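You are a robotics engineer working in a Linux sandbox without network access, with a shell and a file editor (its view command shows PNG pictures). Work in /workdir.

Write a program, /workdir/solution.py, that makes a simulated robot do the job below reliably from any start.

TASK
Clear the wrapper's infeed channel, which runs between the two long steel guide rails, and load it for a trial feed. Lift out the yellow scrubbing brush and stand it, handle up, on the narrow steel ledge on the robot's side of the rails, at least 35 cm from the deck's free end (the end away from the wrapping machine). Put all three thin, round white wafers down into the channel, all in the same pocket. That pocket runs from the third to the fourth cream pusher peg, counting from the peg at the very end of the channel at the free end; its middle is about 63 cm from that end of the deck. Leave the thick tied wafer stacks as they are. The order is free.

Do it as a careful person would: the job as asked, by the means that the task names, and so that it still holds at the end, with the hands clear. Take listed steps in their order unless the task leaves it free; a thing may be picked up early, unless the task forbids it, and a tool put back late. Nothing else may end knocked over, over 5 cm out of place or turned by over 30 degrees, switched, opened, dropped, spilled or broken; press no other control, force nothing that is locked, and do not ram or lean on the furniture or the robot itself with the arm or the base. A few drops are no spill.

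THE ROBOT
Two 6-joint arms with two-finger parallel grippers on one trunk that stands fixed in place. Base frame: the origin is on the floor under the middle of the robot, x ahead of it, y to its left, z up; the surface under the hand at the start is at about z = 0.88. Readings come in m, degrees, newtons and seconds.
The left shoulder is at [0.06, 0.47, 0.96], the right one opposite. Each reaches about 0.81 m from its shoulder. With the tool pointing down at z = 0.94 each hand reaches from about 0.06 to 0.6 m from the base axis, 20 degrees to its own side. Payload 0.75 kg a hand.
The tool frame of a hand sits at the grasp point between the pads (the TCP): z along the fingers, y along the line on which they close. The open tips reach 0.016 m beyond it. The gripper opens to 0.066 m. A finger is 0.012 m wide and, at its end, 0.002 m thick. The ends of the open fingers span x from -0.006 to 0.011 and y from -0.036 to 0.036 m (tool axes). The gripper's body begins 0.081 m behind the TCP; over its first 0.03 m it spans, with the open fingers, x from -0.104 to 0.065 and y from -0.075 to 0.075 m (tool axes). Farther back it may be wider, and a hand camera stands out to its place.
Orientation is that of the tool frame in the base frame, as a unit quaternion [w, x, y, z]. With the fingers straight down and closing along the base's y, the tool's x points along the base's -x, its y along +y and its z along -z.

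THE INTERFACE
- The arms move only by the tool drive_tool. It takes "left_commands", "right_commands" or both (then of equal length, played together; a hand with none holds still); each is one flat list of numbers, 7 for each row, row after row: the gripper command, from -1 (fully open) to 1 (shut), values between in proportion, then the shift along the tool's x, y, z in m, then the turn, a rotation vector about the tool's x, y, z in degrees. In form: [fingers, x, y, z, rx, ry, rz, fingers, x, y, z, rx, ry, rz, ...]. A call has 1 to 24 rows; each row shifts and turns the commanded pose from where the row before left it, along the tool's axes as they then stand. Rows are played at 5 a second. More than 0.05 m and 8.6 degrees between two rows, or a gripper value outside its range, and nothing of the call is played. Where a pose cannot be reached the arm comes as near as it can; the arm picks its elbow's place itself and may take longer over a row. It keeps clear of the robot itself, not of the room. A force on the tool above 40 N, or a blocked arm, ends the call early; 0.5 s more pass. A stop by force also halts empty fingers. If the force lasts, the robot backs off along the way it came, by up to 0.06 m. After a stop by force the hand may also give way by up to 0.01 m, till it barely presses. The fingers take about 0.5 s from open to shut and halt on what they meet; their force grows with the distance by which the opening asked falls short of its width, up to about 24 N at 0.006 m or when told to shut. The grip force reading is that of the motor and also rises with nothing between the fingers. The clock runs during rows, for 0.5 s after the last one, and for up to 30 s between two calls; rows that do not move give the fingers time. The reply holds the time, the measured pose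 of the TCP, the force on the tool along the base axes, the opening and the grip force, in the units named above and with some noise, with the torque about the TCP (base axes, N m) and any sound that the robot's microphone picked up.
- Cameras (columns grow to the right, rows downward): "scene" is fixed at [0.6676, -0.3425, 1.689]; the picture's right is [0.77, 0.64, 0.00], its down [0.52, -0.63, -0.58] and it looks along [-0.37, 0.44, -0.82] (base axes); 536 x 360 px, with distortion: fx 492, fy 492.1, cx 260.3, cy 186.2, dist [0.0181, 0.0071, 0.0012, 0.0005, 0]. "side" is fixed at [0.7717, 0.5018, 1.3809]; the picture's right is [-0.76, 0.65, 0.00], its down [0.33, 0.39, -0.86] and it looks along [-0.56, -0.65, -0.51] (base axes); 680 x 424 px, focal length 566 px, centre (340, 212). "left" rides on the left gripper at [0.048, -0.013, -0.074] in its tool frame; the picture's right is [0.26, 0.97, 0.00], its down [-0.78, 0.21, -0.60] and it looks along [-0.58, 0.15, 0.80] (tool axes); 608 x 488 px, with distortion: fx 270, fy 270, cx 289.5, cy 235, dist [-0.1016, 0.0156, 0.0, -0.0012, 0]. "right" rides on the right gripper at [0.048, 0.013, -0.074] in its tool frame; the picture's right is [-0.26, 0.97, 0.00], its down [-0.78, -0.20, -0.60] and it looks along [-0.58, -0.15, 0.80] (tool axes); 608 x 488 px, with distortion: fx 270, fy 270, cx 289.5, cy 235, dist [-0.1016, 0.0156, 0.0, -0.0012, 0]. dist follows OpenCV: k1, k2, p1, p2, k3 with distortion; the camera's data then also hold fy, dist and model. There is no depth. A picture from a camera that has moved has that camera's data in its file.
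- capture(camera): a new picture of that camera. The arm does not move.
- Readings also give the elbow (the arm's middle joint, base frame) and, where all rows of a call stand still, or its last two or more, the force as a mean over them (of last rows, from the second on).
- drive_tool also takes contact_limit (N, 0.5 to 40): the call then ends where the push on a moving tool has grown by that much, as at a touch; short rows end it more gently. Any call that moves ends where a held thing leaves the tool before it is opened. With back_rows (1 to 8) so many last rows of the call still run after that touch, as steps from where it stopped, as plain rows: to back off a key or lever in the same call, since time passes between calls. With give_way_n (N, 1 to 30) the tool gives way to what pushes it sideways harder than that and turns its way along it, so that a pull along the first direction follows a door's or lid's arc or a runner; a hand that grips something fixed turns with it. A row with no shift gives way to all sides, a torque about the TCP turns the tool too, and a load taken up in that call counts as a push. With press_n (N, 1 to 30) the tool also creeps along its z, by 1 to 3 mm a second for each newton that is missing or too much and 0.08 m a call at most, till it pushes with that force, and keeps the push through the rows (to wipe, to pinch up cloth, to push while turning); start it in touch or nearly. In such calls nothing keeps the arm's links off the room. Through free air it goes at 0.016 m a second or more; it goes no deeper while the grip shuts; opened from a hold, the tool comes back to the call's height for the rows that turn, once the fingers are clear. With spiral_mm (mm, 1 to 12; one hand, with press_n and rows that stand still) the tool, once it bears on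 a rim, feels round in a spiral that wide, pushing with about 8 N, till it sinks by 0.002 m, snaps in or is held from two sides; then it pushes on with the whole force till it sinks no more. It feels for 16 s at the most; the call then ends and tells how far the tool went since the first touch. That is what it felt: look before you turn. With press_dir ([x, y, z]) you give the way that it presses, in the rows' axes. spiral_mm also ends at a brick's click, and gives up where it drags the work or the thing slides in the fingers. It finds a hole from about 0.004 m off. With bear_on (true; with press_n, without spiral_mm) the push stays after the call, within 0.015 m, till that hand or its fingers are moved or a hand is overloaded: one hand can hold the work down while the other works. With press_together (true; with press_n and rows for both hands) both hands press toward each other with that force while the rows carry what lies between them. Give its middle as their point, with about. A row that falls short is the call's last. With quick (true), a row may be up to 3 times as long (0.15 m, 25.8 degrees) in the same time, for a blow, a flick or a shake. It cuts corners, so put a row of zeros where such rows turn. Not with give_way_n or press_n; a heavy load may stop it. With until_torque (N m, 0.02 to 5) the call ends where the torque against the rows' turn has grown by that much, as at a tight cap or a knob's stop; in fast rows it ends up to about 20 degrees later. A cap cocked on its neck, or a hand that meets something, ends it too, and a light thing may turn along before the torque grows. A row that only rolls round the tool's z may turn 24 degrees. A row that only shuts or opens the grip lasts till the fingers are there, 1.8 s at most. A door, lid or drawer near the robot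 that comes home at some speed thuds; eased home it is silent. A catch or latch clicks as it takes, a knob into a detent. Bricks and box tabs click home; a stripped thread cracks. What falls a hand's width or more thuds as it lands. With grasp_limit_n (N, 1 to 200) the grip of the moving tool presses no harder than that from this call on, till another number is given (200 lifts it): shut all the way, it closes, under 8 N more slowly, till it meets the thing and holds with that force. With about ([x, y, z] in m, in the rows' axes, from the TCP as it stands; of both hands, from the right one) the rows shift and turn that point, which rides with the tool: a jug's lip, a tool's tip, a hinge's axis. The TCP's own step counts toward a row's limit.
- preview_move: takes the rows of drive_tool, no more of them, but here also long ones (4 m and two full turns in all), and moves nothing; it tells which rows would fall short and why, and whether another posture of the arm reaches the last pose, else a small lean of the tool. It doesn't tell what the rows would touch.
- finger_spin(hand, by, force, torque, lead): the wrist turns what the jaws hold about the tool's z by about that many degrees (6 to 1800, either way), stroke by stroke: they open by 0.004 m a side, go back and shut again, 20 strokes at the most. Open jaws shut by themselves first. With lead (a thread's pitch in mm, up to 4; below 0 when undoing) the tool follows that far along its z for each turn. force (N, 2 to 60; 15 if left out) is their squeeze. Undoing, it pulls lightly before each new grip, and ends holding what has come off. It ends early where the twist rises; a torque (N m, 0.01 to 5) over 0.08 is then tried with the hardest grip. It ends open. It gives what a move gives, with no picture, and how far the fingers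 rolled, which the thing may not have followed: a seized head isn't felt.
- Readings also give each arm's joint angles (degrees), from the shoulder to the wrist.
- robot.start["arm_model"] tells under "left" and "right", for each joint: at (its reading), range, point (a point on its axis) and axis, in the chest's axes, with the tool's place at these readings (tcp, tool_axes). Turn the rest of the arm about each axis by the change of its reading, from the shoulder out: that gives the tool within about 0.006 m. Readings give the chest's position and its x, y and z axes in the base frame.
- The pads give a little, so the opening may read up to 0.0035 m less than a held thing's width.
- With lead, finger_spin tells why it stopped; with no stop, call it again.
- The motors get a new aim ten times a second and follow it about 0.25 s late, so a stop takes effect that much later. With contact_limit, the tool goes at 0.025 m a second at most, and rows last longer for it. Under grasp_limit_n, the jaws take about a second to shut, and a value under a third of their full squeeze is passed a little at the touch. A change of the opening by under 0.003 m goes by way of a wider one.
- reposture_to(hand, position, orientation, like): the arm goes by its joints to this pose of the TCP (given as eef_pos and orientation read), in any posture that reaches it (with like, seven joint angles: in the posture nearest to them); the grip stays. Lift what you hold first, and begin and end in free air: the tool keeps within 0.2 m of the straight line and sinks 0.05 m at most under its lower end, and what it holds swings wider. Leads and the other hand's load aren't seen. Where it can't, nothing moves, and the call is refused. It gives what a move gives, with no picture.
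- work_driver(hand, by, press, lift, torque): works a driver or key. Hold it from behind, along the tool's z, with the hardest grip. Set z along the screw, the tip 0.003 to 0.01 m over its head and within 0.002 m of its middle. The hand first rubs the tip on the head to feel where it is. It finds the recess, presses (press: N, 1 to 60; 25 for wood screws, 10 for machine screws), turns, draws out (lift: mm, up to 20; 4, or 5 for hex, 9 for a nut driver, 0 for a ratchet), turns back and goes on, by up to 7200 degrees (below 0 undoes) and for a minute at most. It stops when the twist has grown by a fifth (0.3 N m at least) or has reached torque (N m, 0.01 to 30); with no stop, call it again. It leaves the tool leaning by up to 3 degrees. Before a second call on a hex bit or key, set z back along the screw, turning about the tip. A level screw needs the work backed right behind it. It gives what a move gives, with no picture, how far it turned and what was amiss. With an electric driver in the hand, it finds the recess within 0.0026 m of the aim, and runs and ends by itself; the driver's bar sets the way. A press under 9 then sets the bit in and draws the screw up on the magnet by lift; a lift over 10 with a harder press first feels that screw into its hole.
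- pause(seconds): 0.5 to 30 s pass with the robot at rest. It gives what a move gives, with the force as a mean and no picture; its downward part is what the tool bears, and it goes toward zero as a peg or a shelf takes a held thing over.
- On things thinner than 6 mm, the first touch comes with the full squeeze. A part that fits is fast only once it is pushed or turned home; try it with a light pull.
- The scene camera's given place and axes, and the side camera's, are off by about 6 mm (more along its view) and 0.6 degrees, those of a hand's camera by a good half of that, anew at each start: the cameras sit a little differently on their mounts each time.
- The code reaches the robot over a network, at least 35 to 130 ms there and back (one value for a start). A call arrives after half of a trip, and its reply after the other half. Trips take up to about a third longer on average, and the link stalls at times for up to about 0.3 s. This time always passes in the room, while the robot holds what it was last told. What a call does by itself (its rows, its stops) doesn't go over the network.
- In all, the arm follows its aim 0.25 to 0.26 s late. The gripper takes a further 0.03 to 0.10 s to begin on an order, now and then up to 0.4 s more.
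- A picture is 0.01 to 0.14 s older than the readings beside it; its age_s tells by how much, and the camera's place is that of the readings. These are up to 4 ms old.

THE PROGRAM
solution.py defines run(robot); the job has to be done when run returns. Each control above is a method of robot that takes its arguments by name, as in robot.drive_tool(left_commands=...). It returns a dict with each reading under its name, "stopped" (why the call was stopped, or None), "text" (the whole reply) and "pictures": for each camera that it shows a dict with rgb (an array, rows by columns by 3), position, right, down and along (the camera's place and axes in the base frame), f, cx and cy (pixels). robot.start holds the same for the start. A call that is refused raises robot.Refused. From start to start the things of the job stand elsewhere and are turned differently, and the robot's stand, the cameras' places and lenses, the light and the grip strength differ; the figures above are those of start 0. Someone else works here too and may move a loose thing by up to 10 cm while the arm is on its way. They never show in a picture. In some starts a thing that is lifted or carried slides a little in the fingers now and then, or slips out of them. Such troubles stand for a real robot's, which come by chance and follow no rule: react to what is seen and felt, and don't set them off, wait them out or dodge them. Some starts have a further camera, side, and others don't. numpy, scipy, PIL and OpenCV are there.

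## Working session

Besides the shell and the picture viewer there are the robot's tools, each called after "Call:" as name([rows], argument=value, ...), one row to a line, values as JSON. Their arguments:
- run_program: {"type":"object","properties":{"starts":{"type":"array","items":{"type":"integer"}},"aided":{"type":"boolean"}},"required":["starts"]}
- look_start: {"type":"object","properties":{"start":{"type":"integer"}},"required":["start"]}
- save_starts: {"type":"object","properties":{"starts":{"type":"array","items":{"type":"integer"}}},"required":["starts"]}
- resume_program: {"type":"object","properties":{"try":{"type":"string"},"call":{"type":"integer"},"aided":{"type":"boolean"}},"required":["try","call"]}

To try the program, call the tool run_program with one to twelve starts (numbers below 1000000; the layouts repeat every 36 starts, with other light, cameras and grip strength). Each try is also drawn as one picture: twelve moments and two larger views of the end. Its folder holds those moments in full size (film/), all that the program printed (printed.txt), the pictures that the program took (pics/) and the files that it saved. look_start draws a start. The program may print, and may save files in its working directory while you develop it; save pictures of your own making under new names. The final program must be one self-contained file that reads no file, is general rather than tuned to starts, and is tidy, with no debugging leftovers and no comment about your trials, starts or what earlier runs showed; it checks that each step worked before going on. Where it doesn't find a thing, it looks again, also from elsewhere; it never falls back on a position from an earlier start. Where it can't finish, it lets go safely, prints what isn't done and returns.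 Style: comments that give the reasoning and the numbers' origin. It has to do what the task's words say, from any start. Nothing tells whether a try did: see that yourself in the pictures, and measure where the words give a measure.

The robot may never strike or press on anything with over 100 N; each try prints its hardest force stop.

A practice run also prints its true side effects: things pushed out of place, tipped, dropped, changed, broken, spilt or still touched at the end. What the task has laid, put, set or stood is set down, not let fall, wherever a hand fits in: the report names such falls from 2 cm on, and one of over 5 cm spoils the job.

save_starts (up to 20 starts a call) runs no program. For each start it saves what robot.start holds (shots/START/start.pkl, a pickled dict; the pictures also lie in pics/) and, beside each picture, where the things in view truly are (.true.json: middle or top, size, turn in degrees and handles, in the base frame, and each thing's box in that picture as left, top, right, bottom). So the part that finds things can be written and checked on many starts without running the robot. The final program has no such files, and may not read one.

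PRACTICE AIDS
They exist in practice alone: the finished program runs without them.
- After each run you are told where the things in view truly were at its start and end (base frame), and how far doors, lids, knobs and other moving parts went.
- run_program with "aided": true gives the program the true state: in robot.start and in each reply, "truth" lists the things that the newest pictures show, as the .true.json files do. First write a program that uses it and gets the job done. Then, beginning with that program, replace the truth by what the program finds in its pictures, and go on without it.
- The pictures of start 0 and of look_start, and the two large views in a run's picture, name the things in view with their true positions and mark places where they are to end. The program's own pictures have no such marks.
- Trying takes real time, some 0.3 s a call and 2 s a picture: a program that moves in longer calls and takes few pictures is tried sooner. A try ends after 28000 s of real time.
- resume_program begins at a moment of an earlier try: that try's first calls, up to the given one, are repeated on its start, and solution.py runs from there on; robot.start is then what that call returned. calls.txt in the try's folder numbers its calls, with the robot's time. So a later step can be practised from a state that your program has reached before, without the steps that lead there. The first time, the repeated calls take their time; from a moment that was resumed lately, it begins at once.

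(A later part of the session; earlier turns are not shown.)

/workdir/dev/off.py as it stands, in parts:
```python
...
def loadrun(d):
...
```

```bash
cd /workdir; cat src/p1.py; cat dev/mk.sh
```

```text
"""Clear the wrapper's infeed channel and load one pocket with three wafers.

The wafers (74 mm) are wider than the jaws open (66 mm), so each is slid to
the deck's edge with a fingertip, pinched by the part that overhangs and laid
into the channel at a slant. The joint readings are some degrees off, so the
hand cameras first calibrate both arms against the wafers and the deck's lines.

Units are metres and degrees. Lower-case x, y, z are base axes. X is x less the
channel's centre line, Y is y less the middle of the pocket that is to be loaded.
"""
import collections
import functools
import itertools

import cv2
import numpy as np
from scipy.ndimage import gaussian_filter1d, map_coordinates, maximum_filter1d
from scipy.optimize import least_squares
from scipy.spatial.transform import Rotation

# The machine's build. The robot stands square to it, so only the centre line
# and the place of the pocket along it have to be found.
DECK = 0.88             # top of the deck, which is also the channel's floor
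RAIL_TOP = 0.925        # top of the rails and of the pegs
EDGE = -0.275           # X of the deck's edge on the robot's side
RAIL_FOOT = -0.11       # X where the ledge meets the near rail
WALL = 0.04             # half the channel's width
FREE_END = -0.628       # Y of the deck's free end (the task's "about 63 cm")
PEG_PITCH = 0.215
PEGS = (np.arange(5) - 2.5) * PEG_PITCH   # Y of the first five; Y = 0 is between 3rd and 4th

# The loose things.
WAFER_R = 0.037
WAFER_T = 0.004
BRUSH_MIDDLE = 0.042    # heights above the bristle tips: its middle,
BRUSH_HANDLE = 0.075    # the axis of its handle
BRUSH_TOP = 0.087       # and its top

# The arms, from robot.start["arm_model"]; its third joint is a dummy and is left out.
SHOULDER = np.array([0.06, 0.47, 0.96])
UPPER_ARM = np.array([0.06, 0.0, 0.30])
FOREARM = 0.30
HAND = 0.1997           # wrist centre to TCP
TIP = 0.016             # TCP to fingertips
OPENING = 0.066
# Inside the joints' ranges, and clear of the straight elbow and the straight
# wrist, where a small step of the tool needs a large one of the joints.
Q_LOW = np.array([-120.0, -95.0, 27.0, -165.0, 15.0, -168.0])
Q_HIGH = np.array([120.0, 66.0, 152.0, 165.0, 120.0, 168.0])
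PARK = np.array([0.0, -20.0, 80.0, 0.0, 100.0, 0.0])    # hand high, before its own shoulder

UP = np.array([0.0, 0.0, 1.0])


class Setback(Exception):
    """A step did not go as meant; the job is to be looked over and taken up again."""


# --------------------------------------------------------------------------
# Geometry
# --------------------------------------------------------------------------

def unit(v):
    v = np.asarray(v, float)
    return v / np.linalg.norm(v)


def turn(axis, degrees):
    """Rotation matrix (or a stack of them) about axis 0, 1 or 2."""
    a = np.radians(degrees)
    i, j = (axis + 1) % 3, (axis + 2) % 3
    R = np.zeros(np.shape(a) + (3, 3))
    R[..., axis, axis] = 1.0
    R[..., i, i] = R[..., j, j] = np.cos(a)
    R[..., j, i] = np.sin(a)
    R[..., i, j] = -R[..., j, i]
    return R


def rotvec(R):
    return Rotation.from_matrix(R).as_rotvec(degrees=True)


def matrix(vector):
    return Rotation.from_rotvec(vector, degrees=True).as_matrix()


def aim(heading, pitch):
    """Unit vector with this heading from the x axis, pitched down from the level."""
    h, p = np.radians([heading, pitch])
    return np.array([np.cos(h) * np.cos(p), np.sin(h) * np.cos(p), -np.sin(p)])


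def frame(z, y):
    """Tool orientation with the fingers along z, closing as nearly along y as may be."""
    z = unit(z)
    y = unit(np.asarray(y, float) - z * (z @ y))
    return np.column_stack([np.cross(y, z), y, z])


def ring(count):
    a = np.arange(count) * 2 * np.pi / count
    return np.column_stack([np.cos(a), np.sin(a)])


def at_height(xy, z):
    xy = np.asarray(xy, float)[..., :2]
    return np.concatenate([xy, np.broadcast_to(z, xy.shape[:-1])[..., None]], axis=-1)


def subdivide(points, step):
    """The polyline, with points added so that none is farther than step from the next."""
    points = np.asarray(points, float)
    out = [points[0]]
        out.extend(np.linspace(a, b, int(np.ceil(np.linalg.norm(b - a) / step)) + 1)[1:])
    return np.array(out)


def links(side, q):
    """Shoulder, elbow, wrist centre and tool axes; side is +1 for left, -1 for right."""
    q = np.moveaxis(np.asarray(q, float), -1, 0)
    upper = turn(2, -side * q[0]) @ turn(1, q[1])
    fore = upper @ turn(1, q[2])
    R = fore @ turn(2, -side * q[3]) @ turn(1, q[4]) @ turn(2, -side * q[5])
    shoulder = SHOULDER * [1, side, 1]
    elbow = shoulder + upper @ UPPER_ARM
    return shoulder, elbow, elbow + fore[..., 2] * FOREARM, R


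def forward(side, q):
    _, _, wrist, R = links(side, q)
    return wrist + R[..., 2] * HAND, R


def inverse(side, p, R):
    """Joints for a tool pose, elbow up and wrist bent the usual way; None beyond reach."""
    w = p - R[:, 2] * HAND - SHOULDER * [1, side, 1]
    upper = np.linalg.norm(UPPER_ARM)
    crank = np.arctan2(UPPER_ARM[0], UPPER_ARM[2])
    cosine = (w @ w - upper ** 2 - FOREARM ** 2) / (2 * upper * FOREARM)
    if abs(cosine) >= 1:
        return None
    bend = np.arccos(cosine)
    lean = (np.arctan2(np.hypot(w[0], w[1]), w[2])
            - np.arctan2(FOREARM * np.sin(bend), upper + FOREARM * np.cos(bend)))
    swing, q1, q2 = np.degrees([np.arctan2(w[1], w[0]), lean - crank, bend + crank])
    M = (turn(2, swing) @ turn(1, q1 + q2)).T @ R
    q3, q4, q5 = np.degrees([np.arctan2(M[1, 2], M[0, 2]), np.arccos(np.clip(M[2, 2], -1, 1)),
                             np.arctan2(M[2, 1], -M[2, 0])])
    return np.array([-side * swing, q1, q2, -side * q3, q4, -side * q5])


def levers(q):
    """How hard the arm's weight turns shoulder and elbow, as level lever arms in m."""
    q = np.radians(q)
    pitch = q[..., 1] + q[..., 2]
    hand = np.cos(pitch) * np.cos(q[..., 3]) * np.sin(q[..., 4]) + np.sin(pitch) * np.cos(q[..., 4])
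    out = np.zeros(q.shape)
    # The hand's mass sits 0.07 m from the wrist; 1.5 adds the upper arm's own weight.
    out[..., 2] = FOREARM * np.sin(pitch) + 0.07 * hand
    out[..., 1] = out[..., 2] + 1.5 * (UPPER_ARM[0] * np.cos(q[..., 1]) + UPPER_ARM[2] * np.sin(q[..., 1]))
    return out


# --------------------------------------------------------------------------
# Clearance between an arm and the room
# --------------------------------------------------------------------------

def box_skin(low, high, step):
    """Points on the surface of a box."""
    axes = [np.linspace(a, b, int(np.ceil((b - a) / step)) + 1) for a, b in zip(low, high)]
    points = np.stack(np.meshgrid(*axes), -1).reshape(-1, 3)
    return points[(np.isclose(points, low) | np.isclose(points, high)).any(axis=1)]


def finger_skin():
    """Points on the finger on the tool's +y side when shut: a wedge that grows toward its root."""
    points = []
    for z in np.linspace(TIP, -0.08, 13):
        thick = np.interp(z, [-0.06, -0.035, -0.025, TIP], [0.042, 0.036, 0.022, 0.002])
        half = np.interp(z, [-0.06, TIP], [0.02, 0.007])
        points += [[x, y, z] for x in np.linspace(-half, half, 4) for y in (0.0, thick)]
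    return np.array(points)


FINGER = finger_skin()
# The finger slide, the housing on one side of it, the camera on the other, and the wrist.
BODY = np.vstack([box_skin([-0.04, -0.075, -0.125], [0.04, 0.075, -0.081], 0.022),
                  box_skin([-0.104, -0.035, -0.15], [-0.04, 0.035, -0.081], 0.025),
                  box_skin([0.03, -0.035, -0.11], [0.066, 0.035, -0.068], 0.025),
                  box_skin([-0.04, -0.04, -0.22], [0.04, 0.04, -0.125], 0.04)])


@functools.lru_cache(maxsize=32)
def hand_skin(width):
    finger = FINGER + [0, width / 2, 0]
    return np.vstack([finger, finger * [1, -1, 1], BODY])


def box_gap(points, boxes):
    """Least distance from the points to boxes given as (low, high); below 0 inside one."""
    d = np.maximum(boxes[:, 0] - points[:, None], points[:, None] - boxes[:, 1])
    return float((np.linalg.norm(np.maximum(d, 0), axis=2) + np.minimum(d.max(axis=2), 0)).min())


def machine_boxes(cx, y0):
    """What stands fixed, and the tied stacks, which must not be touched."""
    boxes = [[[EDGE, FREE_END, 0.80], [0.30, 1.2, DECK]],
             [[RAIL_FOOT, -0.57, DECK], [-WALL, 1.2, RAIL_TOP]],
             [[WALL, -0.57, DECK], [-RAIL_FOOT, 1.2, RAIL_TOP]],
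             [[-0.16, -0.47, DECK], [RAIL_FOOT, -0.41, 0.90]],      # the near rail's bracket
             [[RAIL_FOOT, 0.12, RAIL_TOP], [-0.085, 0.15, 0.931]],  # a crumb on that rail
             [[-WALL, 0.33, DECK], [WALL, 1.2, 0.96]],              # stacks in the channel,
             [[-0.26, 0.60, DECK], [RAIL_FOOT, 1.2, 0.96]],         # on the ledge
             [[0.13, -0.50, DECK], [0.30, 1.2, 0.96]],              # and beyond the far rail
             [[EDGE, 0.95, DECK], [0.30, 2.0, 1.5]]]                # the wrapping machine
    boxes += [[[-0.006, y - 0.006, DECK], [0.006, y + 0.006, RAIL_TOP]] for y in PEGS]
    stand = [[[-0.4, -0.62, 0.0], [0.175, 0.62, 0.833]]]            # the robot's own base plate
    return np.vstack([np.array(boxes) + [cx, y0, 0], stand])


# Until the machine is found, everything up to the height of the brush counts as solid.
UNKNOWN_ROOM = np.array([[[0.2, -2.0, 0.0], [2.0, 2.0, DECK + BRUSH_TOP]],
                         [[-0.4, -0.62, 0.0], [0.2, 0.62, 0.833]]])
#!/bin/bash
cd /workdir; cat src/p[1-9].py > solution.py; [ "$1" = final ] || cat dev/dbg.py >> solution.py; python3 -c "import ast;ast.parse(open('solution.py').read())"
```

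```bash
cd /workdir; cat src/p8.py src/p9.py
```

```text
# --------------------------------------------------------------------------
# The wafers
# --------------------------------------------------------------------------

PRESS = 0.007           # aiming this far into a wafer presses with 5 to 10 N, as the arm gives about 1 mm a newton
INSET = 0.007           # a wafer ready to be pinched has its centre this far inside the edge
TIP_GAP = 0.007         # the lower fingertip rises this far outside the edge, whose lip it could catch on
PINCH_PITCH = 16        # as level as the finger slide can be brought over the robot's base plate
WAFER_RIM = np.insert(ring(24) * WAFER_R, 1, 0.0, axis=1)      # a pinched wafer's rim, in tool axes
LAY_AHEAD = 0.04        # a wafer is laid this far past the pocket's middle, to keep the fingers off the peg behind


def wafer_hold(arm, heading, pitch):
    """Tool axes that hold a wafer with one finger over it and one under; the arms mirror each other."""
    return frame(aim(heading * arm.side, pitch), UP * arm.side)


class Sliding(Watch):
    """Slides a lying wafer by pressing on it with the shut fingertips."""

    def route_is_free(self, route):
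        """Whether a wafer can slide along the route without coming any closer than it is to what is near."""
        points, level = subdivide(route, 0.01), self.surface(route[0])[0]
        gaps = [np.linalg.norm(points - other, axis=1) - 2 * WAFER_R for other in self.wafers
                if np.linalg.norm(other - route[0]) > 0.04 and self.surface(other)[0] == level]
        for low, high in self.boxes():
            if high[2] > level + 0.005:
                outside = np.maximum(np.maximum(low[:2] - points, points - high[:2]), 0)
                gaps.append(np.linalg.norm(outside, axis=1) - WAFER_R)
        return (all(self.surface(point)[0] == level for point in points)
                and all(gap.min() >= min(0.006, gap[0] - 0.001) for gap in gaps))

    def slide_pose(self, centre, R, height):
        """TCP with the lowest corner of the shut fingertips this high over the wafer.

        They touch it 6 mm from its centre away from the edge, so that it cannot be tipped over the edge.
        """
        corners = np.array([[x, y, TIP] for x in (-0.006, 0.011) for y in (-0.002, 0.002)]) @ R.T
        lowest = corners[:, 2].min()
        weights = np.exp((lowest - corners[:, 2]) / 0.002)
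        level, edge = self.surface(centre)
        shift = [0.006 if centre[0] - edge < 0.06 or level == DECK else -0.006, 0]
        return at_height(centre + shift - weights @ corners[:, :2] / weights.sum(), level + WAFER_T + height - lowest)

    def slide_hover(self, centre, R):
        """TCP above a wafer, drawn aside so that the camera sees all of it past the fingers."""
        return self.on_wafer(centre) - R[:, 2] * 0.045 + UP * 0.037 - R[:, 0] * 0.03

    def plan_slide(self, arm, route):
        """Tool axes for sliding a wafer along the route, and the joints to look at it from."""
        skin, boxes, options = hand_skin(0.0), self.boxes(), []
        for pitch, heading, roll in itertools.product((82, 70, 60, 52), range(-90, 91, 22), (0, 40, -40, 80, -80)):
            R = frame(aim(heading, pitch), aim(heading + 90, 0)) @ turn(2, roll)
            ends = arm.solve_all([(self.slide_hover(point, R), R) for point in (route[0], route[-1])])
            if ends is not None and min(q[4] for q in ends) > 30:
                # In a stretched arm the joints' friction alone reads as nearly the 40 N that stop a move.
                stretch = max(0.0, 65 - min(q[2] for q in ends))
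                cost = 0.4 * np.abs(ends[0] - arm.q).max() + 1.5 * (90 - pitch) + 0.3 * abs(ends[0][3]) + 3 * stretch
                options.append((cost, len(options), R))
        for cost, _, R in sorted(options):
            # The fingertips are checked as if 12 mm higher, since they are meant to touch.
            poses = [(self.slide_hover(route[0], R), R)]
            poses += [(self.slide_pose(point, R, 0.012), R) for point in subdivide(route, 0.03)]
            poses += [(self.slide_hover(route[-1], R), R)]
            path = clear_path(arm, poses, skin, boxes, 0.011)
            if path is not None:
                return cost, R, path[0]
        return None

    def slide_to(self, wafer, goals, arms=None):
        """Slide a wafer to the first goal that it has a free way to; returns its new centre and a view of it."""
        for goal in np.array(goals):
            lanes = [wafer[0], self.cx + OUTER_LANE, self.cx - 0.2, self.cx - 0.155]
            routes = [[wafer, goal]] + [[wafer, np.array([x, wafer[1]]), np.array([x, goal[1]]), goal] for x in lanes]
            for route in filter(self.route_is_free, routes):
                plans = [(arm, plan) for arm in arms or self.arms if (plan := self.plan_slide(arm, route))]
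                if plans:
                    # A change of arms has to be worth its time.
                    arm, (_, R, hover) = min(plans, key=lambda o: o[1][0] + 30 * (o[0] is not self.active))
                    return self.slide(arm, route, R, hover)
        return None

    def come_over(self, arm, wafer, R, hover):
        """Look at a wafer from the hover joints, then bring the fingertips just over it; returns its centre."""
        self.go(arm, hover, grip=1)
        if arm.width > 0.001:
            arm.set_grip(1)
        view = self.snap(arm)
        centre, seen_in = self.find_wafer(arm, wafer, view)
        if np.linalg.norm(centre - wafer) > 0.012:
            raise Setback("a wafer has been moved")
        if seen_in is not view:
            self.go(arm, hover, grip=1)
        arm.line(self.slide_pose(centre, R, 0.012), R, step=0.015)
        arm.settle()
        return centre

    @staticmethod
    def press(arm, touch):
        """Press the fingertips on a wafer that they should meet about this TCP; returns the aim that does it."""
        arm.line(touch, step=0.005, touching=True)
        # The aim is set from the height that they have got to, till they sink no farther.
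        for _ in range(3):
            height = arm.pose()[0][2]
            pressed = at_height(touch, height - PRESS)
            arm.line(pressed, step=0.005, touching=True)
            if height - arm.pose()[0][2] < 0.002:
                break
        return pressed

    def slide(self, arm, route, R, hover):
        start = self.come_over(arm, route[0], R, hover)
        # Had it been moved just now, the fingertips might shove it off the deck by its rim.
        # They hide most of it from here, so in case of doubt it is looked at again from above.
        glimpse = fit_disc(self.snap(arm), start, self.on_wafer(start)[2], 0.2)
        if glimpse is None or np.linalg.norm(glimpse[0] - start) > 0.008:
            arm.line(self.slide_hover(start, R))
            start = self.come_over(arm, route[0], R, hover)
        # A short slide is a correction, meant from wherever the wafer is seen to be.
        short_way = np.linalg.norm(route[-1] - route[0]) < 0.02
        route = [start] + [point + (start - route[0]) * short_way for point in route[1:]]
        origin = arm.pose()[0] - self.slide_pose(start, R, 0.012)
        pressed = self.press(arm, self.slide_pose(start, R, 0.0)) - at_height(start, 0.0)
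        path = arm.solve_all([(at_height(point, 0.0) + pressed, R) for point in subdivide(route, 0.009)[1:]])
        if path is None:
            raise Setback("a wafer cannot be slid that far")
        self.forget_wafer(start)
        self.wafers.append(route[-1])
        arm.follow(path, touching=True)
        # The soft arm trails by some millimetres; the wafer is where the fingertips are, so that is made up.
        for _ in range(2):
            short = at_height(at_height(route[-1], 0.0) + pressed + origin - arm.pose()[0], 0.0)
            if np.linalg.norm(short) > 0.0012:
                arm.line(arm.pose(arm.target)[0] + 0.8 * short, step=0.003, touching=True)
        # Slacken the sideways pull before lifting, or it would flick the wafer on.
        arm.line(at_height(arm.pose()[0], arm.pose(arm.target)[0][2]), touching=True)
        arm.line(arm.pose()[0] + UP * 0.014, step=0.004, touching=True)
        arm.line(self.slide_hover(route[-1], R))
        return self.find_wafer(arm, route[-1], self.snap(arm))


class WaferWork(Sliding):
    """Brings a wafer to the edge, pinches it there and lays it in the pocket."""

    def __init__(self, robot):
        super().__init__(robot)
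        self.loader = self.lay_pose = self.lay_width = None
        self.pile_seen = False      # whether the wafer laid last was seen to lie flat in the pocket

    def lay_poses(self, arm, heading, pitch, held=TIP + INSET + TIP_GAP):
        """Tool axes, and the TCP over the pocket, down in it, drawn out from under the wafer, and clear.

        held is how far the wafer's centre lies beyond the TCP.
        """
        R = wafer_hold(arm, heading, pitch)
        ahead = aim(heading * arm.side, 0)
        sine, cosine = np.sin(np.radians(pitch)), np.cos(np.radians(pitch))
        # Falling flat about its leading rim, the wafer's centre comes back toward the near wall.
        # It is led by that much, as far as the far wall allows with 3.5 mm to spare.
        room = WALL - 0.0035 - WAFER_R * np.hypot(ahead[1], ahead[0] * cosine)
        lead = np.clip(room, 0, WAFER_R * (1 - cosine) * ahead[0])
        floor = DECK + WAFER_T * self.loaded
        centre = [self.cx + lead, self.y0 - LAY_AHEAD * arm.side, floor + 0.002 + WAFER_R * sine]
        down = centre - R[:, 2] * held
        slope = aim(-90 * arm.side, pitch + 8)
        over = down + slope * (RAIL_TOP + 0.014 - floor) / slope[2]
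        out = down + [0, 0.03 * arm.side, 0.003]
        return R, over, down, out, out - aim(heading * arm.side, 68) * 0.06

    def choose_loader(self):
        """The arm, heading, pitch and opening that let a wafer down lowest.

        The wafer sinks on the lower finger as the jaws open. The more nearly the hand points
        along the channel, the farther that finger can open down between the rails.
        """
        boxes, options = self.boxes(brush=False), []
        for arm, heading, pitch in itertools.product(self.arms, range(-80, -25, 10), range(42, 61, 3)):
            R, *stages = self.lay_poses(arm, heading, pitch)
            path = arm.solve_all([(p, R) for p in stages])
            if path is None or min(q[2] for q in path) < Q_LOW[2] + 5 or min(q[4] for q in path) < 28:
                continue
            for width in np.arange(OPENING, 0.011, -0.009):
                if all(arm.gap(q, hand_skin(width), boxes) > 0.005 for q in path[1:]):
                    lower_tip = stages[1] + R @ [0, -arm.side * width / 2, TIP]
                    # A nearly straight elbow follows badly, so it counts against a posture.
                    strain = max(0.0, 45 - min(q[2] for q in path)) * 0.0005
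                    options.append((lower_tip[2] + strain, len(options), arm, heading, pitch, width))
                    break
        if not options:
            raise Setback("the pocket is out of reach")
        self.loader, *self.lay_pose, self.lay_width = min(options)[2:]

    def pinch_poses(self, centre, inset, heading):
        """Tool axes, how far beyond the TCP the wafer's centre will be, and the TCP at each stage of the pinch."""
        arm = self.loader
        R = wafer_hold(arm, heading, PINCH_PITCH)
        ahead, upward = aim(heading * arm.side, 0), R[:, 1] * arm.side
        # A turned fingertip reaches nearer to the edge with its corner.
        reach = (inset + TIP_GAP + 0.008 * abs(ahead[1])) / ahead[0]
        tip = at_height(centre, self.surface(centre)[0]) - ahead * reach

        def tcp(lower_tip, width):
            return lower_tip - R[:, 2] * TIP + upward * width / 2

        under = tcp(tip - UP * 0.012, OPENING)
        back = under - ahead * 0.035
        raised = tcp(tip + UP * 0.002, OPENING)
        # Shut, the wafer slopes with the fingers and its far rim is still on the deck.
        shut = tcp(tip + UP * ((WAFER_R + reach) * np.sin(np.radians(PINCH_PITCH)) + 0.001), 0.0)
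        return R, TIP + reach, back + UP * 0.085, back, under, raised, shut

    def plan_carry(self, start, heading, held):
        """Joint path from the pinch to over the pocket: low along the ledge, crossing the rail only there."""
        arm, boxes = self.loader, self.boxes()
        lay_heading, lay_pitch = self.lay_pose
        R, over, *_ = self.lay_poses(arm, *self.lay_pose, held)
        end = over + R[:, 2] * held
        first = start + wafer_hold(arm, heading, PINCH_PITCH)[:, 2] * held
        floor = self.surface(first)[0]
        high = end[2] - WAFER_R * np.sin(np.radians(lay_pitch))
        skin = np.vstack([hand_skin(WAFER_T), WAFER_RIM + [0, 0, held]])
        levels = (floor + 0.022, max(floor + 0.022, high), DECK + BRUSH_TOP + 0.02)
        lanes = self.cx + np.array([-0.19, -0.245]) if floor == DECK else [first[0] + 0.015]
        for level, lane, share in itertools.product(levels, lanes, (1.0, 0.6, 0.2)):
            # Each key is x, y and lowest z of the wafer, the tool's heading and its pitch.
            middle = heading + (lay_heading - heading) * share
            keys = [[*first[:2], floor + 0.001, heading, PINCH_PITCH],
                    [first[0] + 0.01, first[1], floor + 0.02, heading, 26],
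                    [lane, first[1], level, heading, lay_pitch],
                    [lane, end[1], level, middle, lay_pitch],
                    [lane + 0.02, end[1], max(level, high), middle, lay_pitch],
                    [end[0], end[1], max(level, high), lay_heading, lay_pitch],
                    [end[0], end[1], high, lay_heading, lay_pitch]]
            scale = np.array([1, 1, 1, 0.003, 0.003])      # 6 degrees count as one step of 18 mm
            steps = subdivide(np.array(keys) * scale, 0.018)[1:] / scale
            # Where the tool swings past the line of the forearm, it has to dip to keep the wrist bent.
            swing = np.sin(np.pi * np.clip((steps[:, 3] - heading) / (lay_heading - heading), 0, 1))
            for dip in (0, 12, 24):
                poses = []
                for (x, y, z, h, pitch), bend in zip(steps, swing):
                    R = wafer_hold(arm, h, pitch + dip * bend)
                    poses.append((np.array([x, y, z - WAFER_R * R[2, 2]]) - R[:, 2] * held, R))
                path = arm.solve_all(poses)
                if (path is not None and min(q[4] for q in path) > 22
                        and all(arm.gap(q, skin, boxes) > 0.008 for q in path[2:])):
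                    return path
        return None

    def plan_pinch(self, centre, inset, headings=(0, -12, 12, -24)):
        """The heading in which the loader can pinch a wafer here, and its way to the pocket; or None."""
        for heading in headings:
            R, held, *stages = self.pinch_poses(centre, inset, heading)
            # The fingers are meant to come close here; the rest of the hand is checked.
            if clear_path(self.loader, [(p, R) for p in stages], BODY, self.boxes(), 0.006):
                path = self.plan_carry(stages[-1], heading, held)
                if path is not None:
                    return heading, path
        return None

    def pinch_places(self, wafer):
        """Places on the edge, nearest first, about which the loader can pinch a wafer squarely."""
        x = self.surface(wafer)[1] + INSET
        # Not far out on the other arm's side, where the loader is at full stretch.
        ys = np.arange(-0.04, 0.27, 0.02) * self.loader.side
        for y in sorted(ys, key=lambda y: abs(y - wafer[1]) + 0.3 * abs(y - self.y0)):
            if all(self.plan_pinch(np.array([x, y + dy]), INSET, [0]) for dy in (-0.012, 0.012)):
                yield np.array([x, y])

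    def inset(self, centre, view):
        """How far inside the edge a wafer's centre lies, by the deck's edge beside it where that shows."""
        level, edge = self.surface(centre)
        if level == DECK:
            points = find_line(view, self.cx, EDGE, 0.006, centre[1] + np.array([-0.09, -0.06, 0.06, 0.09]))
            edge = np.median(points[:, 0]) if len(points) > 1 else edge
        return centre[0] - edge

    def bring_to_edge(self):
        """Slide the handiest wafer to the edge, within the loader's reach; returns its centre and inset."""
        arm = self.loader
        for wafer in sorted(self.wafers, key=lambda w: -w[1] * arm.side * (w[1] * arm.side < 0.25) + 0.3 * w[0]):
            place = next(self.pinch_places(wafer), None)
            if place is not None and np.linalg.norm(wafer - place) < 0.02:
                break
            # A long slide may end some millimetres off, so it stops short of the brink.
            result = self.slide_to(wafer, [goal + [0.004, 0] for goal in itertools.islice(self.pinch_places(wafer), 9)])
            if result is not None:
                wafer = result[0]
                break
        else:
            raise Setback("no wafer has a free way to the edge")
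        # The hand will pass close by the brush, which someone may have moved.
        if min(abs(self.brush[0][1] - y) for y in (wafer[1], self.y0)) < 0.4:
            self.find_brush()
        centre, view = self.find_wafer(arm, wafer)
        for _ in range(5):
            inset = self.inset(centre, view)
            if abs(inset - INSET) < 0.004:
                return centre, inset
            result = self.slide_to(centre, [centre + [INSET - inset, 0]], [arm])
            if result is None:
                break
            centre, view = result
        raise Setback("a wafer could not be brought to the edge")

    def pinch(self, centre, inset):
        """Take the wafer by its overhang; returns how far beyond the TCP it is held, and its way to the pocket."""
        arm = self.loader
        plan = self.plan_pinch(centre, inset)
        if plan is None:
            raise Setback("the wafer cannot be pinched where it lies")
        heading, path = plan
        R, held, above, back, under, raised, shut = self.pinch_poses(centre, inset, heading)
        self.go(arm, arm.solve(above, R), grip=-1)
        arm.line(back)
        arm.settle(0.003)
        arm.line(under, step=0.008)
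        arm.settle()
        # Rise to the wafer with open jaws first: caught under the deck's lip, the hand will not follow.
        arm.line(raised, step=0.004, touching=True)
        if arm.pose()[0][2] < raised[2] - 0.006:
            arm.line(back, step=0.008, touching=True)
            raise Setback("the lower finger met the edge")
        arm.line(shut, step=0.004, grip=1, rest=3, touching=True)
        self.forget_wafer(centre)
        if not 0.0012 < arm.width < 0.008:
            raise Setback("the jaws did not close on the wafer")
        arm.load = WAFER_RIM + [0, 0, held]
        return held, path

    def lay(self, held):
        """From over the pocket, let the wafer down into it."""
        arm = self.loader
        R, over, down, out, clear = self.lay_poses(arm, *self.lay_pose, held)
        arm.line(over + (down - over) * 0.25, step=0.007)
        arm.settle(0.004)
        arm.line(down, step=0.007, touching=True)
        if arm.width < 0.0012:
            raise Setback("the wafer slipped out")
        # The wafer sinks on the lower finger, which then slides out from under it.
        arm.let_go(grip_for(self.lay_width))
        arm.line(out, step=0.003, touching=True)
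        arm.line(clear, step=0.012)

    def load_wafer(self):
        """Bring one wafer into the pocket."""
        if not self.wafers:
            self.search_ledge(3 - self.loaded)
        if not self.wafers:
            raise Setback("no further wafer was found")
        if self.loader is None:
            self.choose_loader()
        arm = self.loader
        held, path = self.pinch(*self.bring_to_edge())
        try:
            arm.follow(path)
            self.lay(held)
        except Setback as setback:
            print("Setback:", setback)
            self.recover()
        self.account_for(arm.parted_at)

    def account_for(self, place):
        """Find out where the wafer that left the hand at this place has come to lie."""
        def missing():
            return len(self.wafers) < max(known + 1, 3 - self.loaded)

        X, known, tried = place[0] - self.cx, len(self.wafers), []
        # Short of the channel's middle, it may have stayed on the near rail or on the ledge.
        while X < -WALL / 2 and missing() and len(tried) < 3:
            tried.append(self.look_with_either(at_height(place, DECK), distance=0.26, unlike=tried))
            self.note_wafers(tried[-1])
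        if X > RAIL_FOOT - 0.02 and missing():
            self.pile_seen = self.lies_in_pocket(self.loaded + 1)
            if not self.pile_seen:
                self.search_ledge(3 - self.loaded, sides=1)
            # One that is nowhere outside is taken to be in the pocket, so that the next is laid above it.
            self.loaded += missing()


# --------------------------------------------------------------------------
# The job
# --------------------------------------------------------------------------

class Job(BrushWork, WaferWork):
    """The steps in their order. Each checks its own result and raises Setback if it is not as meant."""

    def recover(self):
        """Get the working hand up and free; what it still holds is first lowered till it is borne."""
        arm = self.active
        if arm is None:
            return
        if arm.load is not None and arm.width > 0.0012:
            boxes = self.boxes(brush=arm.width < 0.012)
            try:
                arm.lower(boxes)
            except Setback as setback:
                print("Setback:", setback)
        if arm.grip > 0 and arm.width > 0.0012:
            arm.let_go(grip_for(min(arm.width + 0.024, OPENING)))
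        elif arm.load is not None:
            arm.let_go(1)
        arm.withdraw(self.boxes())

    def attempt(self, step, tries):
        """Do a step, taking it up again after a setback; returns whether it went through."""
        for tried in range(tries + 1):
            try:
                if tried:
                    self.recover()
                if tried < tries:
                    step()
                    return True
            except Setback as setback:
                print("Setback:", setback)
        return False

    def pocket_is_clear(self):
        """Whether the brush is known to be out of the channel and off the rails."""
        return self.brush_measured and self.brush[0][0] - self.cx < RAIL_FOOT

    def review(self):
        """Look over the finished work: a wafer that still lies outside is not in the pocket."""
        self.wafers = []
        self.search_ledge(1, sides=1)
        self.loaded = min(self.loaded, 3 - len(self.wafers))
        if self.loaded and not self.pile_seen:
            self.pile_seen = self.lies_in_pocket(self.loaded)
        self.find_brush()

    def left_to_do(self):
        left = []
        if not self.brush_stands():
            left.append("the brush has not been stood on the ledge")
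        if self.loaded < 3:
            left.append(f"the pocket lacks {3 - self.loaded} of the three wafers")
        if self.loaded and not self.pile_seen:
            left.append("the wafer laid last was not seen to lie flat in the pocket")
        return left


def run(robot):
    job = Job(robot)
    if job.attempt(job.survey, 3):
        for round_ in range(3):
            if round_ == 1 and job.loaded < 3 and job.brush_stands():
                job.attempt(job.shift_brush, 1)
            if not job.brush_stands():
                job.attempt(job.move_brush, 4)
            for _ in range(6):
                if job.loaded == 3 or not job.pocket_is_clear() or not job.attempt(job.load_wafer, 4):
                    break
            if job.attempt(job.review, 2) and not job.left_to_do():
                break
    job.attempt(job.park, 3)
    left = job.left_to_do()
    print("Not done: " + "; ".join(left) + "." if left else "Done.")
```

```bash
cd /workdir; ls runs | tail -30; ls runs/*_start574; cat dev/dbg.py; cat dev/t31.py; cat dev/t32.py; cat dev/calls.py
```

```text
025_start1001
025_start101
025_start12
025_start32
025_start6
025_start65
026_start364
026_start367
026_start370
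026_start371
026_start374
026_start378
026_start379
026_start380
026_start381
026_start384
026_start386
026_start387
027_start363
027_start388
027_start391
027_start393
027_start395
027_start509
027_start536
027_start574
027_start617
027_start730
027_start851
027_start968
calls.txt
film
film.png
log.pkl
pics
printed.txt
solution.py
state.pkl


# ======== dev only ========
import functools as _ft, pickle as _pk, time as _tm, traceback as _tb
np.set_printoptions(precision=4, suppress=True, linewidth=200)
_G = dict(depth=0, clock=0.0, n=0, job=None, views=[])
def _fmt(v):
    if isinstance(v, Arm): return v.name
    if isinstance(v, View): return 'V%d' % getattr(v, 'n', -1)
    if isinstance(v, np.ndarray): return str(v) if v.size <= 6 else '<%s>' % (v.shape,)
    if isinstance(v, (list, tuple)): return '[' + ','.join(map(_fmt, v)) + ']' if len(v) <= 4 else '[%d]' % len(v)
    if isinstance(v, dict): return '{%d}' % len(v)
    if isinstance(v, float): return '%.4f' % v
    return str(v)
def _trace(cls, name, enter=True):
    f = getattr(cls, name, None)
    if f is None: return
    @_ft.wraps(f)
    def g(self, *a, **k):
        _G['job'] = self
        if enter: print('%6.1f #%d' % (_G['clock'], _G['n']), ' ' * _G['depth'] + '>' + name, *map(_fmt, a))
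        _G['depth'] += 1
        try: r = f(self, *a, **k)
        finally: _G['depth'] -= 1
        if r is not None or not enter: print('%6.1f #%d' % (_G['clock'], _G['n']), ' ' * _G['depth'] + '<' + name, _fmt(r))
        if name == 'survey':
            print('cx y0', self.cx, self.y0, 'wafers', _fmt(self.wafers)); [print(a.name, a.cal.round(3)) for a in self.arms]
            _pk.dump(([a.cal for a in self.arms], self.cx, self.y0, self.wafers), open('state.pkl', 'wb'))
        if name == 'find_brush': print('   brush X %.3f' % ((self.brush[0] + self.brush[1][:, 2] * 0.042)[0] - self.cx), (self.brush[0] + self.brush[1][:, 2] * 0.042).round(3), self.brush[1][:, 0].round(2), self.brush[1][:, 2].round(2))
        return r
    setattr(cls, name, g)
for _n in 'survey move_brush carry_brush find_brush slide bring_to_edge pinch load_wafer recover search_ledge lay review account_for'.split(): _trace(Job, _n)
for _n in 'find_wafer inset lies_in_pocket'.split(): _trace(Job, _n, False)
_bm = Job.brush_moves
def _bmoves(self, grips, spots):
    for m in _bm(self, grips, spots):
        a, g, y, legs = m; ep, eR = brush_for(a.pose(legs[-1][-1]), g.hold)
        print('   MOVE', a.name, 'w', g.width, 'op', g.opening, 'd%.0f' % (-1000 * (g.hold[0] + g.hold[1][:, 2] * 0.075)[2]), g.tool[1][:, 2].round(2), '->', ep.round(3), 'x', eR[:, 0].round(2), 'up', eR[:, 2].round(2), [len(l) for l in legs]); yield m
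Job.brush_moves = _bmoves
_fhb = fit_held_brush
def fit_held_brush(view, hold):
    h = _fhb(view, hold); R = view.arm.pose(view.q)[1] @ h[1]
    print('   HELD up', R[:, 2].round(2), 'slide', ((h[0] + h[1][:, 2] * BRUSH_HANDLE - hold[0] - hold[1][:, 2] * BRUSH_HANDLE) * 1000).round(), 'w', view.arm.width); return h
_lay = Job.lay
def _dlay(self, held):
    arm = self.loader; self.snap(arm); p, R = arm.pose(); d = _G.get('d')
    W = [np.array(t['centre']) for t in _G.get('truth') or [] if t['name'] == 'single sago wafer' and 'centre' in t]
    if W:
        w = min(W, key=lambda w: np.linalg.norm(w - p)); print('   WHELD', (((w - p) @ R - [0, 0, held]) * 1000).round(), 'w', arm.width, self.lay_pose)
    return _lay(self, held)
Job.lay = _dlay
class _Spy:
    def __init__(s, robot): s.r = robot; s.start = robot.start; s.Refused = robot.Refused; s.log = []; s.last = {}
    def truth(s, r):
        for t in r.get('truth') or []:
            if t['name'] in ('single sago wafer', 'scrubbing brush') and 'centre' in t:
                key = (t['name'], tuple(np.round(t['centre'], 3)))
                if key not in s.last: s.last[key] = 1; print('        TRUE', t['name'][-5:], np.array(t['centre']), 'tilt', t.get('tilt'), 'yaw', t.get('yaw'))
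    def drive_tool(s, **k):
        r = s.r.drive_tool(**k); _G['n'] += 1; _G['clock'] = r['clock']; s.truth(r)
        s.log.append((_G['n'], k, {a: b for a, b in r.items() if a not in ('pictures',)}))
        if r['stopped']: print('   STOP #%d' % _G['n'], r['stopped'])
        if 'sound' in r and r['sound']: print('   SOUND #%d' % _G['n'], r['sound'])
        return r
    def capture(s, **k):
        r = s.r.capture(**k); _G['n'] += 1; s.truth(r); _G['truth'] = r.get('truth'); return r
_init = View.__init__
def _vinit(self, picture, arm=None):
    _init(self, picture, arm); self.n = _G['n']
    _G['views'].append(dict(truth=_G.get('truth'), n=self.n, pic=picture, arm=arm and arm.name, width=arm and arm.width, level=arm and arm.white_level))
View.__init__ = _vinit
_run = run
def run(robot):
    spy = _Spy(robot)
    try: _run(spy)
    except Exception: print(_tb.format_exc())
    finally:
        _pk.dump((robot.start, _G['views'], spy.log), open('log.pkl', 'wb')); print('end %.0f s, %d calls' % (_G['clock'], _G['n']) + ' ' * 2600 + '.')
from off import *
J,V,log=loadrun(sys.argv[1]); lo,hi=int(sys.argv[2]),int(sys.argv[3])
st=J.robot.start
P={}
for a in J.arms:
    q=np.delete(st[a.name+'_joint angles'],2); P[a.name]=S.forward(a.side,q+S.SAG*S.levers(q))
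for n,k,r in log:
    name=[x for x in k if x.endswith('commands')][0].split('_')[0]; side=1 if name=='left' else -1
    p,R=P[name]; qs=[]
    for row in np.reshape(k[name+'_commands'],(-1,7)):
        p=p+R@row[1:4]; R=R@S.matrix(row[4:]); qs.append(S.inverse(side,p,R))
    P[name]=p,R
    q=qs[-1]; qa=np.delete(r[name+'_joint angles'],2)
    extra=[l for l in r['text'].split('\n') if ':' not in l or not l.startswith(('left','right','clock','chest'))]
    if lo<=n<=hi: print(n,name[0],'cmd',None if q is None else q.round(1),'d',(qa-q).round(1),'dp',((np.array(r[name+'_eef_pos'])-p)*1000).round(),'minq2 %.0f minq4 %.0f'%(min(x[2] for x in qs),min(x[4] for x in qs)),extra)
from off import *
# where does the robot's commanded pose part from the dead-reckoned one?  joint misses > 5 deg
for d in sorted(glob.glob('/workdir/runs/02[1-9]_*')+glob.glob('/workdir/runs/03*')):
    try: J,V,log=loadrun(d)
    except FileNotFoundError: continue
    st=J.robot.start; P={}; out=[]
    for a in J.arms:
        q=np.delete(st[a.name+'_joint angles'],2); P[a.name]=S.forward(a.side,q+S.SAG*S.levers(q))
    last={}
    for n,k,r in log:
        name=[x for x in k if x.endswith('commands')][0].split('_')[0]; side=1 if name=='left' else -1
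        p,R=P[name]
        for row in np.reshape(k[name+'_commands'],(-1,7)): p=p+R@row[1:4]; R=R@S.matrix(row[4:])
        P[name]=p,R; qa=np.delete(r[name+'_joint angles'],2)
        if r['stopped']: P[name]=S.forward(side,qa+S.SAG*S.levers(qa)); continue
        q=S.inverse(side,p,R)
        if q is None or np.abs(qa-q).max()>4.5: out.append(n)
        if np.abs(qa-S.PARK).max()<4: last[name]=((np.array(r[name+'_eef_pos'])-p)*1000).round()
    print(d.split('/')[-1],out[:6],len(out),*last.values())
import sys; sys.path.insert(0,'/workdir/dev')
from off import *
J,V,log=loadrun(sys.argv[1]); a,b=int(sys.argv[2]),int(sys.argv[3])
for n,k,r in log:
    if a<=n<=b:
        name=[x for x in k if x.endswith('commands')][0].split('_')[0]; arm=J.left if name=='left' else J.right; arm.read(r); p,R=arm.pose()
        tr=[(t['name'][-5:],t['centre'],t.get('tilt'),t.get('yaw')) for t in r.get('truth') or [] if t['name'] in ('scrubbing brush','single sago wafer') and np.linalg.norm(np.array(t['centre'])-p)<0.2]
        print(n,name[0],len(k[name+'_commands'])//7,'p',p.round(3),'z',R[:,2].round(2),'q2 %.0f'%arm.q[2],'w %.4f'%arm.width,'F',r[name+'_contact_force'],*tr,r['text'].split('sound')[-1][:60] if 'sound' in r['text'] else '')
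```

```bash
cd /workdir/dev; python3 t31.py /workdir/runs/027_start574 236 250 | cut -c1-520; cat > t33.py <<'E'
from off import *
import collections,re
cnt=collections.Counter()
for d in sorted(glob.glob('/workdir/runs/02[1-9]_*')+glob.glob('/workdir/runs/03*')):
    try: J,V,log=loadrun(d)
    except FileNotFoundError: continue
    for n,k,r in log:
        for l in r['text'].split('\n'):
            if 'reach' in l or 'short' in l: print(d.split('/')[-1],n,len(list(k.values())[0])//7,l[:300])
E
python3 t33.py | head -40
```

```text
236 l cmd [  14.7   42.5   42.2    9.5   58.9 -108.7] d [ 0.1  0.5  1.8  0.1 -0.8 -0.7] dp [ -2.  -1. -16.] minq2 42 minq4 25 []
238 l cmd [  15.7   43.1   44.7    9.6   56.3 -108.1] d [-0.5  0.3  0.1 -0.2  0.2 -0.2] dp [ 1.  6. -5.] minq2 44 minq4 56 []
239 l cmd [  16.    43.5   43.6    9.6   56.3 -108.1] d [-0.6  0.1  0.8 -0.1  0.3 -0. ] dp [-1.  7. -8.] minq2 44 minq4 56 []
240 l cmd [  16.1   43.7   44.8    9.6   56.3 -108.1] d [-0.5 -0.2 -0.  -0.2 -0.1 -0. ] dp [2. 6. 3.] minq2 45 minq4 56 []
241 l cmd [  18.1   45.9   48.1    8.9   50.5 -106.8] d [-0.8 -0.8 -0.2  0.1  0.5  0.3] dp [ 2.  9. 10.] minq2 45 minq4 51 []
242 l cmd [  18.1   45.9   48.1    8.9   50.5 -106.8] d [-0.8 -0.9 -0.2  0.4  0.7  0.8] dp [ 2.  8. 11.] minq2 48 minq4 51 []
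243 l cmd [  14.7   40.7   52.2   11.8   49.6 -111.3] d [-0.1  0.9  5.9  1.5 -6.  -0.7] dp [ -3.   2. -40.] minq2 49 minq4 50 []
244 l cmd [  14.1   33.9   53.9   11.    55.3 -110.4] d [-0.2  0.1  7.4  1.4 -6.8 -0.9] dp [ -2.   2. -40.] minq2 53 minq4 51 []
245 l cmd [  22.1   38.3   39.7   -9.8   79.3 -128.5] d [-0.5 -3.5 10.5  0.2 -7.5  2.8] dp [ -4.   6. -21.] minq2 40 minq4 58 []
247 l cmd [  0.2 -18.5  73.3  -0.1 105.6  -0.9] d [-1.5 -5.  10.6  1.4 -6.2  0.3] dp [ -9.   2. -28.] minq2 38 minq4 81 []
248 r cmd [ 48.   21.1  56.7 -12.2  86.3  47. ] d [ 0.1  0.9  0.2 -0.2  0.7  0.2] dp [-1. -1. -9.] minq2 57 minq4 86 []
250 r cmd [ 24.1  17.6  54.5  -7.3 103.7  24.6] d [ 0.4  2.8  0.3 -0.2  0.   0.3] dp [  5.   4. -23.] minq2 55 minq4 90 []
027_start574 242 11 left hand out of reach, approached as far as the arm can: row 1 (row 1: the arm can't take that pose from this posture; short by 0.0 m and 3.0 degrees)
```

```bash
cd /workdir/dev; python3 - <<'E'
from off import *
J,V,log=loadrun('/workdir/runs/027_start574')
np.set_printoptions(precision=4,suppress=True,linewidth=200)
for n,k,r in log:
    if 240<=n<=243:
        print(n); print(np.reshape(list(k.values())[0],(-1,7))); print(r['text']); print([x for x in r.keys()])
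E
grep -n "#23[0-9]\|#24[0-9]\|#25[0-9]" /workdir/runs/027_start574/printed.txt
```

```text
240
[[ 1.     -0.0023 -0.0096  0.0079  1.4582 -0.3951 -0.1227]
 [ 1.      0.      0.      0.      0.      0.      0.    ]]
clock: 411.9
left_eef_pos: [0.6935, 0.2647, 0.985]
left_orientation: [0.267, 0.827, 0.468, 0.164]
left_contact_force: [0.4, 2.6, 13.0]
left_moment: [0.04, -0.17, 0.19]
left_grip_width: 0.0035
left_grasp_force: 24.4
left_joint angles: [15.6, 43.5, 0.0, 44.8, 9.4, 56.2, -108.1]
left_elbow: [0.3007, 0.4016, 1.1372]
right_eef_pos: [0.3389, -0.4688, 1.2288]
right_orientation: [0.181, 0.002, 0.983, -0.006]
right_contact_force: [0.0, 0.6, 0.3]
right_moment: [-0.01, 0.04, 0.0]
right_grip_width: 0.0662
right_grasp_force: 0.0
right_joint angles: [1.0, -20.6, 0.0, 79.8, -1.1, 100.0, 0.8]
right_elbow: [0.0086, -0.4719, 1.2623]
left joints allow a turn about the tool's z of: [60.0, -280.0]
chest position: [-0.0004, -0.0001, 0.9602]
chest axes: [[1.0, 0.0, 0.0006], [0.0, 1.0, 0.0], [-0.0006, 0.0, 1.0]]
['stopped', 'text', 'clock', 'left_eef_pos', 'left_orientation', 'left_contact_force', 'left_moment', 'left_grip_width', 'left_grasp_force', 'left_joint angles', 'left_elbow', 'right_eef_pos', 'right_orientation', 'right_contact_force', 'right_moment', 'right_grip_width', 'right_grasp_force', 'right_joint angles', 'right_elbow', "left joints allow a turn about the tool's z of", 'chest position', 'chest axes']
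241
[[ 1.     -0.0026 -0.002   0.0052 -0.0047 -0.0056  0.007 ]
 [ 1.     -0.0026 -0.002   0.0052 -0.0047 -0.0057  0.0068]
 [ 1.     -0.0026 -0.002   0.0052 -0.0048 -0.0057  0.0065]
 [ 1.     -0.0026 -0.002   0.0052 -0.0048 -0.0057  0.0063]
 [ 1.     -0.0026 -0.002   0.0052 -0.0049 -0.0057  0.006 ]
 [ 1.     -0.0026 -0.002   0.0052 -0.005  -0.0057  0.0058]
 [ 1.     -0.0026 -0.002   0.0052 -0.005  -0.0057  0.0056]
 [ 1.      0.      0.      0.      0.      0.      0.    ]]
clock: 414.1
left_eef_pos: [0.6939, 0.2467, 0.9544]
left_orientation: [0.272, 0.823, 0.471, 0.164]
left_contact_force: [5.0, 1.7, 19.8]
left_moment: [0.17, 0.75, 0.21]
left_grip_width: 0.0044
left_grasp_force: 24.1
left_joint angles: [17.3, 45.1, 0.0, 47.9, 9.0, 51.0, -106.5]
left_elbow: [0.3046, 0.3922, 1.1302]
right_eef_pos: [0.3389, -0.4688, 1.2288]
right_orientation: [0.181, 0.002, 0.983, -0.006]
right_contact_force: [-0.4, 0.2, 0.0]
right_moment: [0.01, 0.01, 0.0]
right_grip_width: 0.0662
right_grasp_force: 0.0
right_joint angles: [1.0, -20.6, 0.0, 79.8, -1.1, 100.0, 0.8]
right_elbow: [0.0086, -0.4719, 1.2623]
left joints allow a turn about the tool's z of: [60.0, -280.0]
chest position: [-0.0006, 0.0001, 0.9601]
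chest axes: [[1.0, 0.0, 0.0007], [0.0, 1.0, 0.0], [-0.0007, 0.0, 1.0]]
['stopped', 'text', 'clock', 'left_eef_pos', 'left_orientation', 'left_contact_force', 'left_moment', 'left_grip_width', 'left_grasp_force', 'left_joint angles', 'left_elbow', 'right_eef_pos', 'right_orientation', 'right_contact_force', 'right_moment', 'right_grip_width', 'right_grasp_force', 'right_joint angles', 'right_elbow', "left joints allow a turn about the tool's z of", 'chest position', 'chest axes']
242
[[0.9205 0.     0.     0.     0.     0.     0.    ]
 [0.8409 0.     0.     0.     0.     0.     0.    ]
 [0.7614 0.     0.     0.     0.     0.     0.    ]
 [0.6818 0.     0.     0.     0.     0.     0.    ]
 [0.6023 0.     0.     0.     0.     0.     0.    ]
 [0.5227 0.     0.     0.     0.     0.     0.    ]
 [0.4432 0.     0.     0.     0.     0.     0.    ]
 [0.3636 0.     0.     0.     0.     0.     0.    ]
 [0.3636 0.     0.     0.     0.     0.     0.    ]
 [0.3636 0.     0.     0.     0.     0.     0.    ]
 [0.3636 0.     0.     0.     0.     0.     0.    ]]
clock: 416.3
left_eef_pos: [0.6932, 0.2465, 0.9551]
left_orientation: [0.273, 0.821, 0.475, 0.16]
left_contact_force: [1.3, 0.7, 1.4]
left_mean force: [2.19, -0.36, 1.9]
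left_moment: [-0.19, -0.12, 0.08]
left_grip_width: 0.0044
left_grasp_force: 6.0
left_joint angles: [17.3, 45.0, 0.0, 47.9, 9.3, 51.2, -106.0]
left_elbow: [0.3046, 0.3922, 1.1302]
left hand out of reach, approached as far as the arm can: row 1 (row 1: the arm can't take that pose from this posture; short by 0.0 m and 3.0 degrees)
right_eef_pos: [0.3389, -0.4688, 1.2288]
right_orientation: [0.181, 0.002, 0.983, -0.006]
right_contact_force: [-0.2, 0.3, 1.2]
right_mean force: [-0.2, -0.21, 0.11]
right_moment: [-0.02, 0.01, -0.01]
right_grip_width: 0.0662
right_grasp_force: 0.0
right_joint angles: [1.0, -20.6, 0.0, 79.8, -1.1, 100.0, 0.8]
right_elbow: [0.0086, -0.4719, 1.2623]
left joints allow a turn about the tool's z of: [70.0, -280.0]
chest position: [-0.0001, 0.0001, 0.9601]
chest axes: [[1.0, 0.0, 0.0002], [0.0, 1.0, 0.0], [-0.0002, 0.0, 1.0]]
['stopped', 'text', 'clock', 'left_eef_pos', 'left_orientation', 'left_contact_force', 'left_mean force', 'left_moment', 'left_grip_width', 'left_grasp_force', 'left_joint angles', 'left_elbow', 'left hand out of reach, approached as far as the arm can', 'right_eef_pos', 'right_orientation', 'right_contact_force', 'right_mean force', 'right_moment', 'right_grip_width', 'right_grasp_force', 'right_joint angles', 'right_elbow', "left joints allow a turn about the tool's z of", 'chest position', 'chest axes']
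243
[[ 0.3636  0.006   0.0175 -0.027  -2.7384  0.3937  0.1022]
 [ 0.3636  0.0024 -0.001  -0.001   0.0083  0.0114  0.0077]
 [ 0.3636  0.0024 -0.001  -0.001   0.0084  0.0114  0.0077]
 [ 0.3636  0.0024 -0.001  -0.001   0.0084  0.0114  0.0077]
 [ 0.3636  0.0024 -0.001  -0.001   0.0084  0.0114  0.0077]
 [ 0.3636  0.0024 -0.001  -0.001   0.0084  0.0114  0.0077]
 [ 0.3636  0.0024 -0.001  -0.001   0.0084  0.0114  0.0077]
 [ 0.3636  0.0024 -0.001  -0.001   0.0084  0.0114  0.0076]
 [ 0.3636  0.0024 -0.001  -0.001   0.0085  0.0114  0.0076]
 [ 0.3636  0.0024 -0.001  -0.001   0.0085  0.0114  0.0076]
 [ 0.3636  0.0024 -0.001  -0.001   0.0085  0.0114  0.0076]
 [ 0.3636  0.      0.      0.      0.      0.      0.    ]]
clock: 419.3
left_eef_pos: [0.69, 0.2733, 0.938]
left_orientation: [0.283, 0.817, 0.473, 0.167]
left_contact_force: [22.2, -7.7, -1.1]
left_moment: [0.1, 0.01, -0.02]
left_grip_width: 0.0204
left_grasp_force: 0.0
left_joint angles: [14.6, 41.6, 0.0, 58.1, 13.3, 43.6, -112.0]
left_elbow: [0.2968, 0.4108, 1.1431]
right_eef_pos: [0.3389, -0.4688, 1.2288]
right_orientation: [0.181, 0.002, 0.983, -0.006]
right_contact_force: [-0.3, 0.8, -1.3]
right_moment: [-0.01, -0.02, 0.02]
right_grip_width: 0.0662
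right_grasp_force: 0.1
right_joint angles: [1.0, -20.6, 0.0, 79.8, -1.1, 100.0, 0.8]
right_elbow: [0.0086, -0.4719, 1.2623]
left joints allow a turn about the tool's z of: [60.0, -280.0]
chest position: [0.0002, 0.0, 0.96]
chest axes: [[1.0, 0.0, 0.0], [0.0, 1.0, 0.0], [0.0, 0.0, 1.0]]
['stopped', 'text', 'clock', 'left_eef_pos', 'left_orientation', 'left_contact_force', 'left_moment', 'left_grip_width', 'left_grasp_force', 'left_joint angles', 'left_elbow', 'right_eef_pos', 'right_orientation', 'right_contact_force', 'right_moment', 'right_grip_width', 'right_grasp_force', 'right_joint angles', 'right_elbow', "left joints allow a turn about the tool's z of", 'chest position', 'chest axes']
81: 397.2 #234  <pinch [0.0294,[42]]
82: 408.3 #237  >lay 0.0294
83: 421.1 #244  >account_for [0.7107 0.24   0.9311]
84: 423.4 #246   <lies_in_pocket True
85: 423.4 #246 >review
86: 423.4 #246  >search_ledge 1
88: 441.9 #253 >recover
90: 444.1 #254 >recover
92: 446.2 #255 >review
93: 446.2 #255  >search_ledge 1
```

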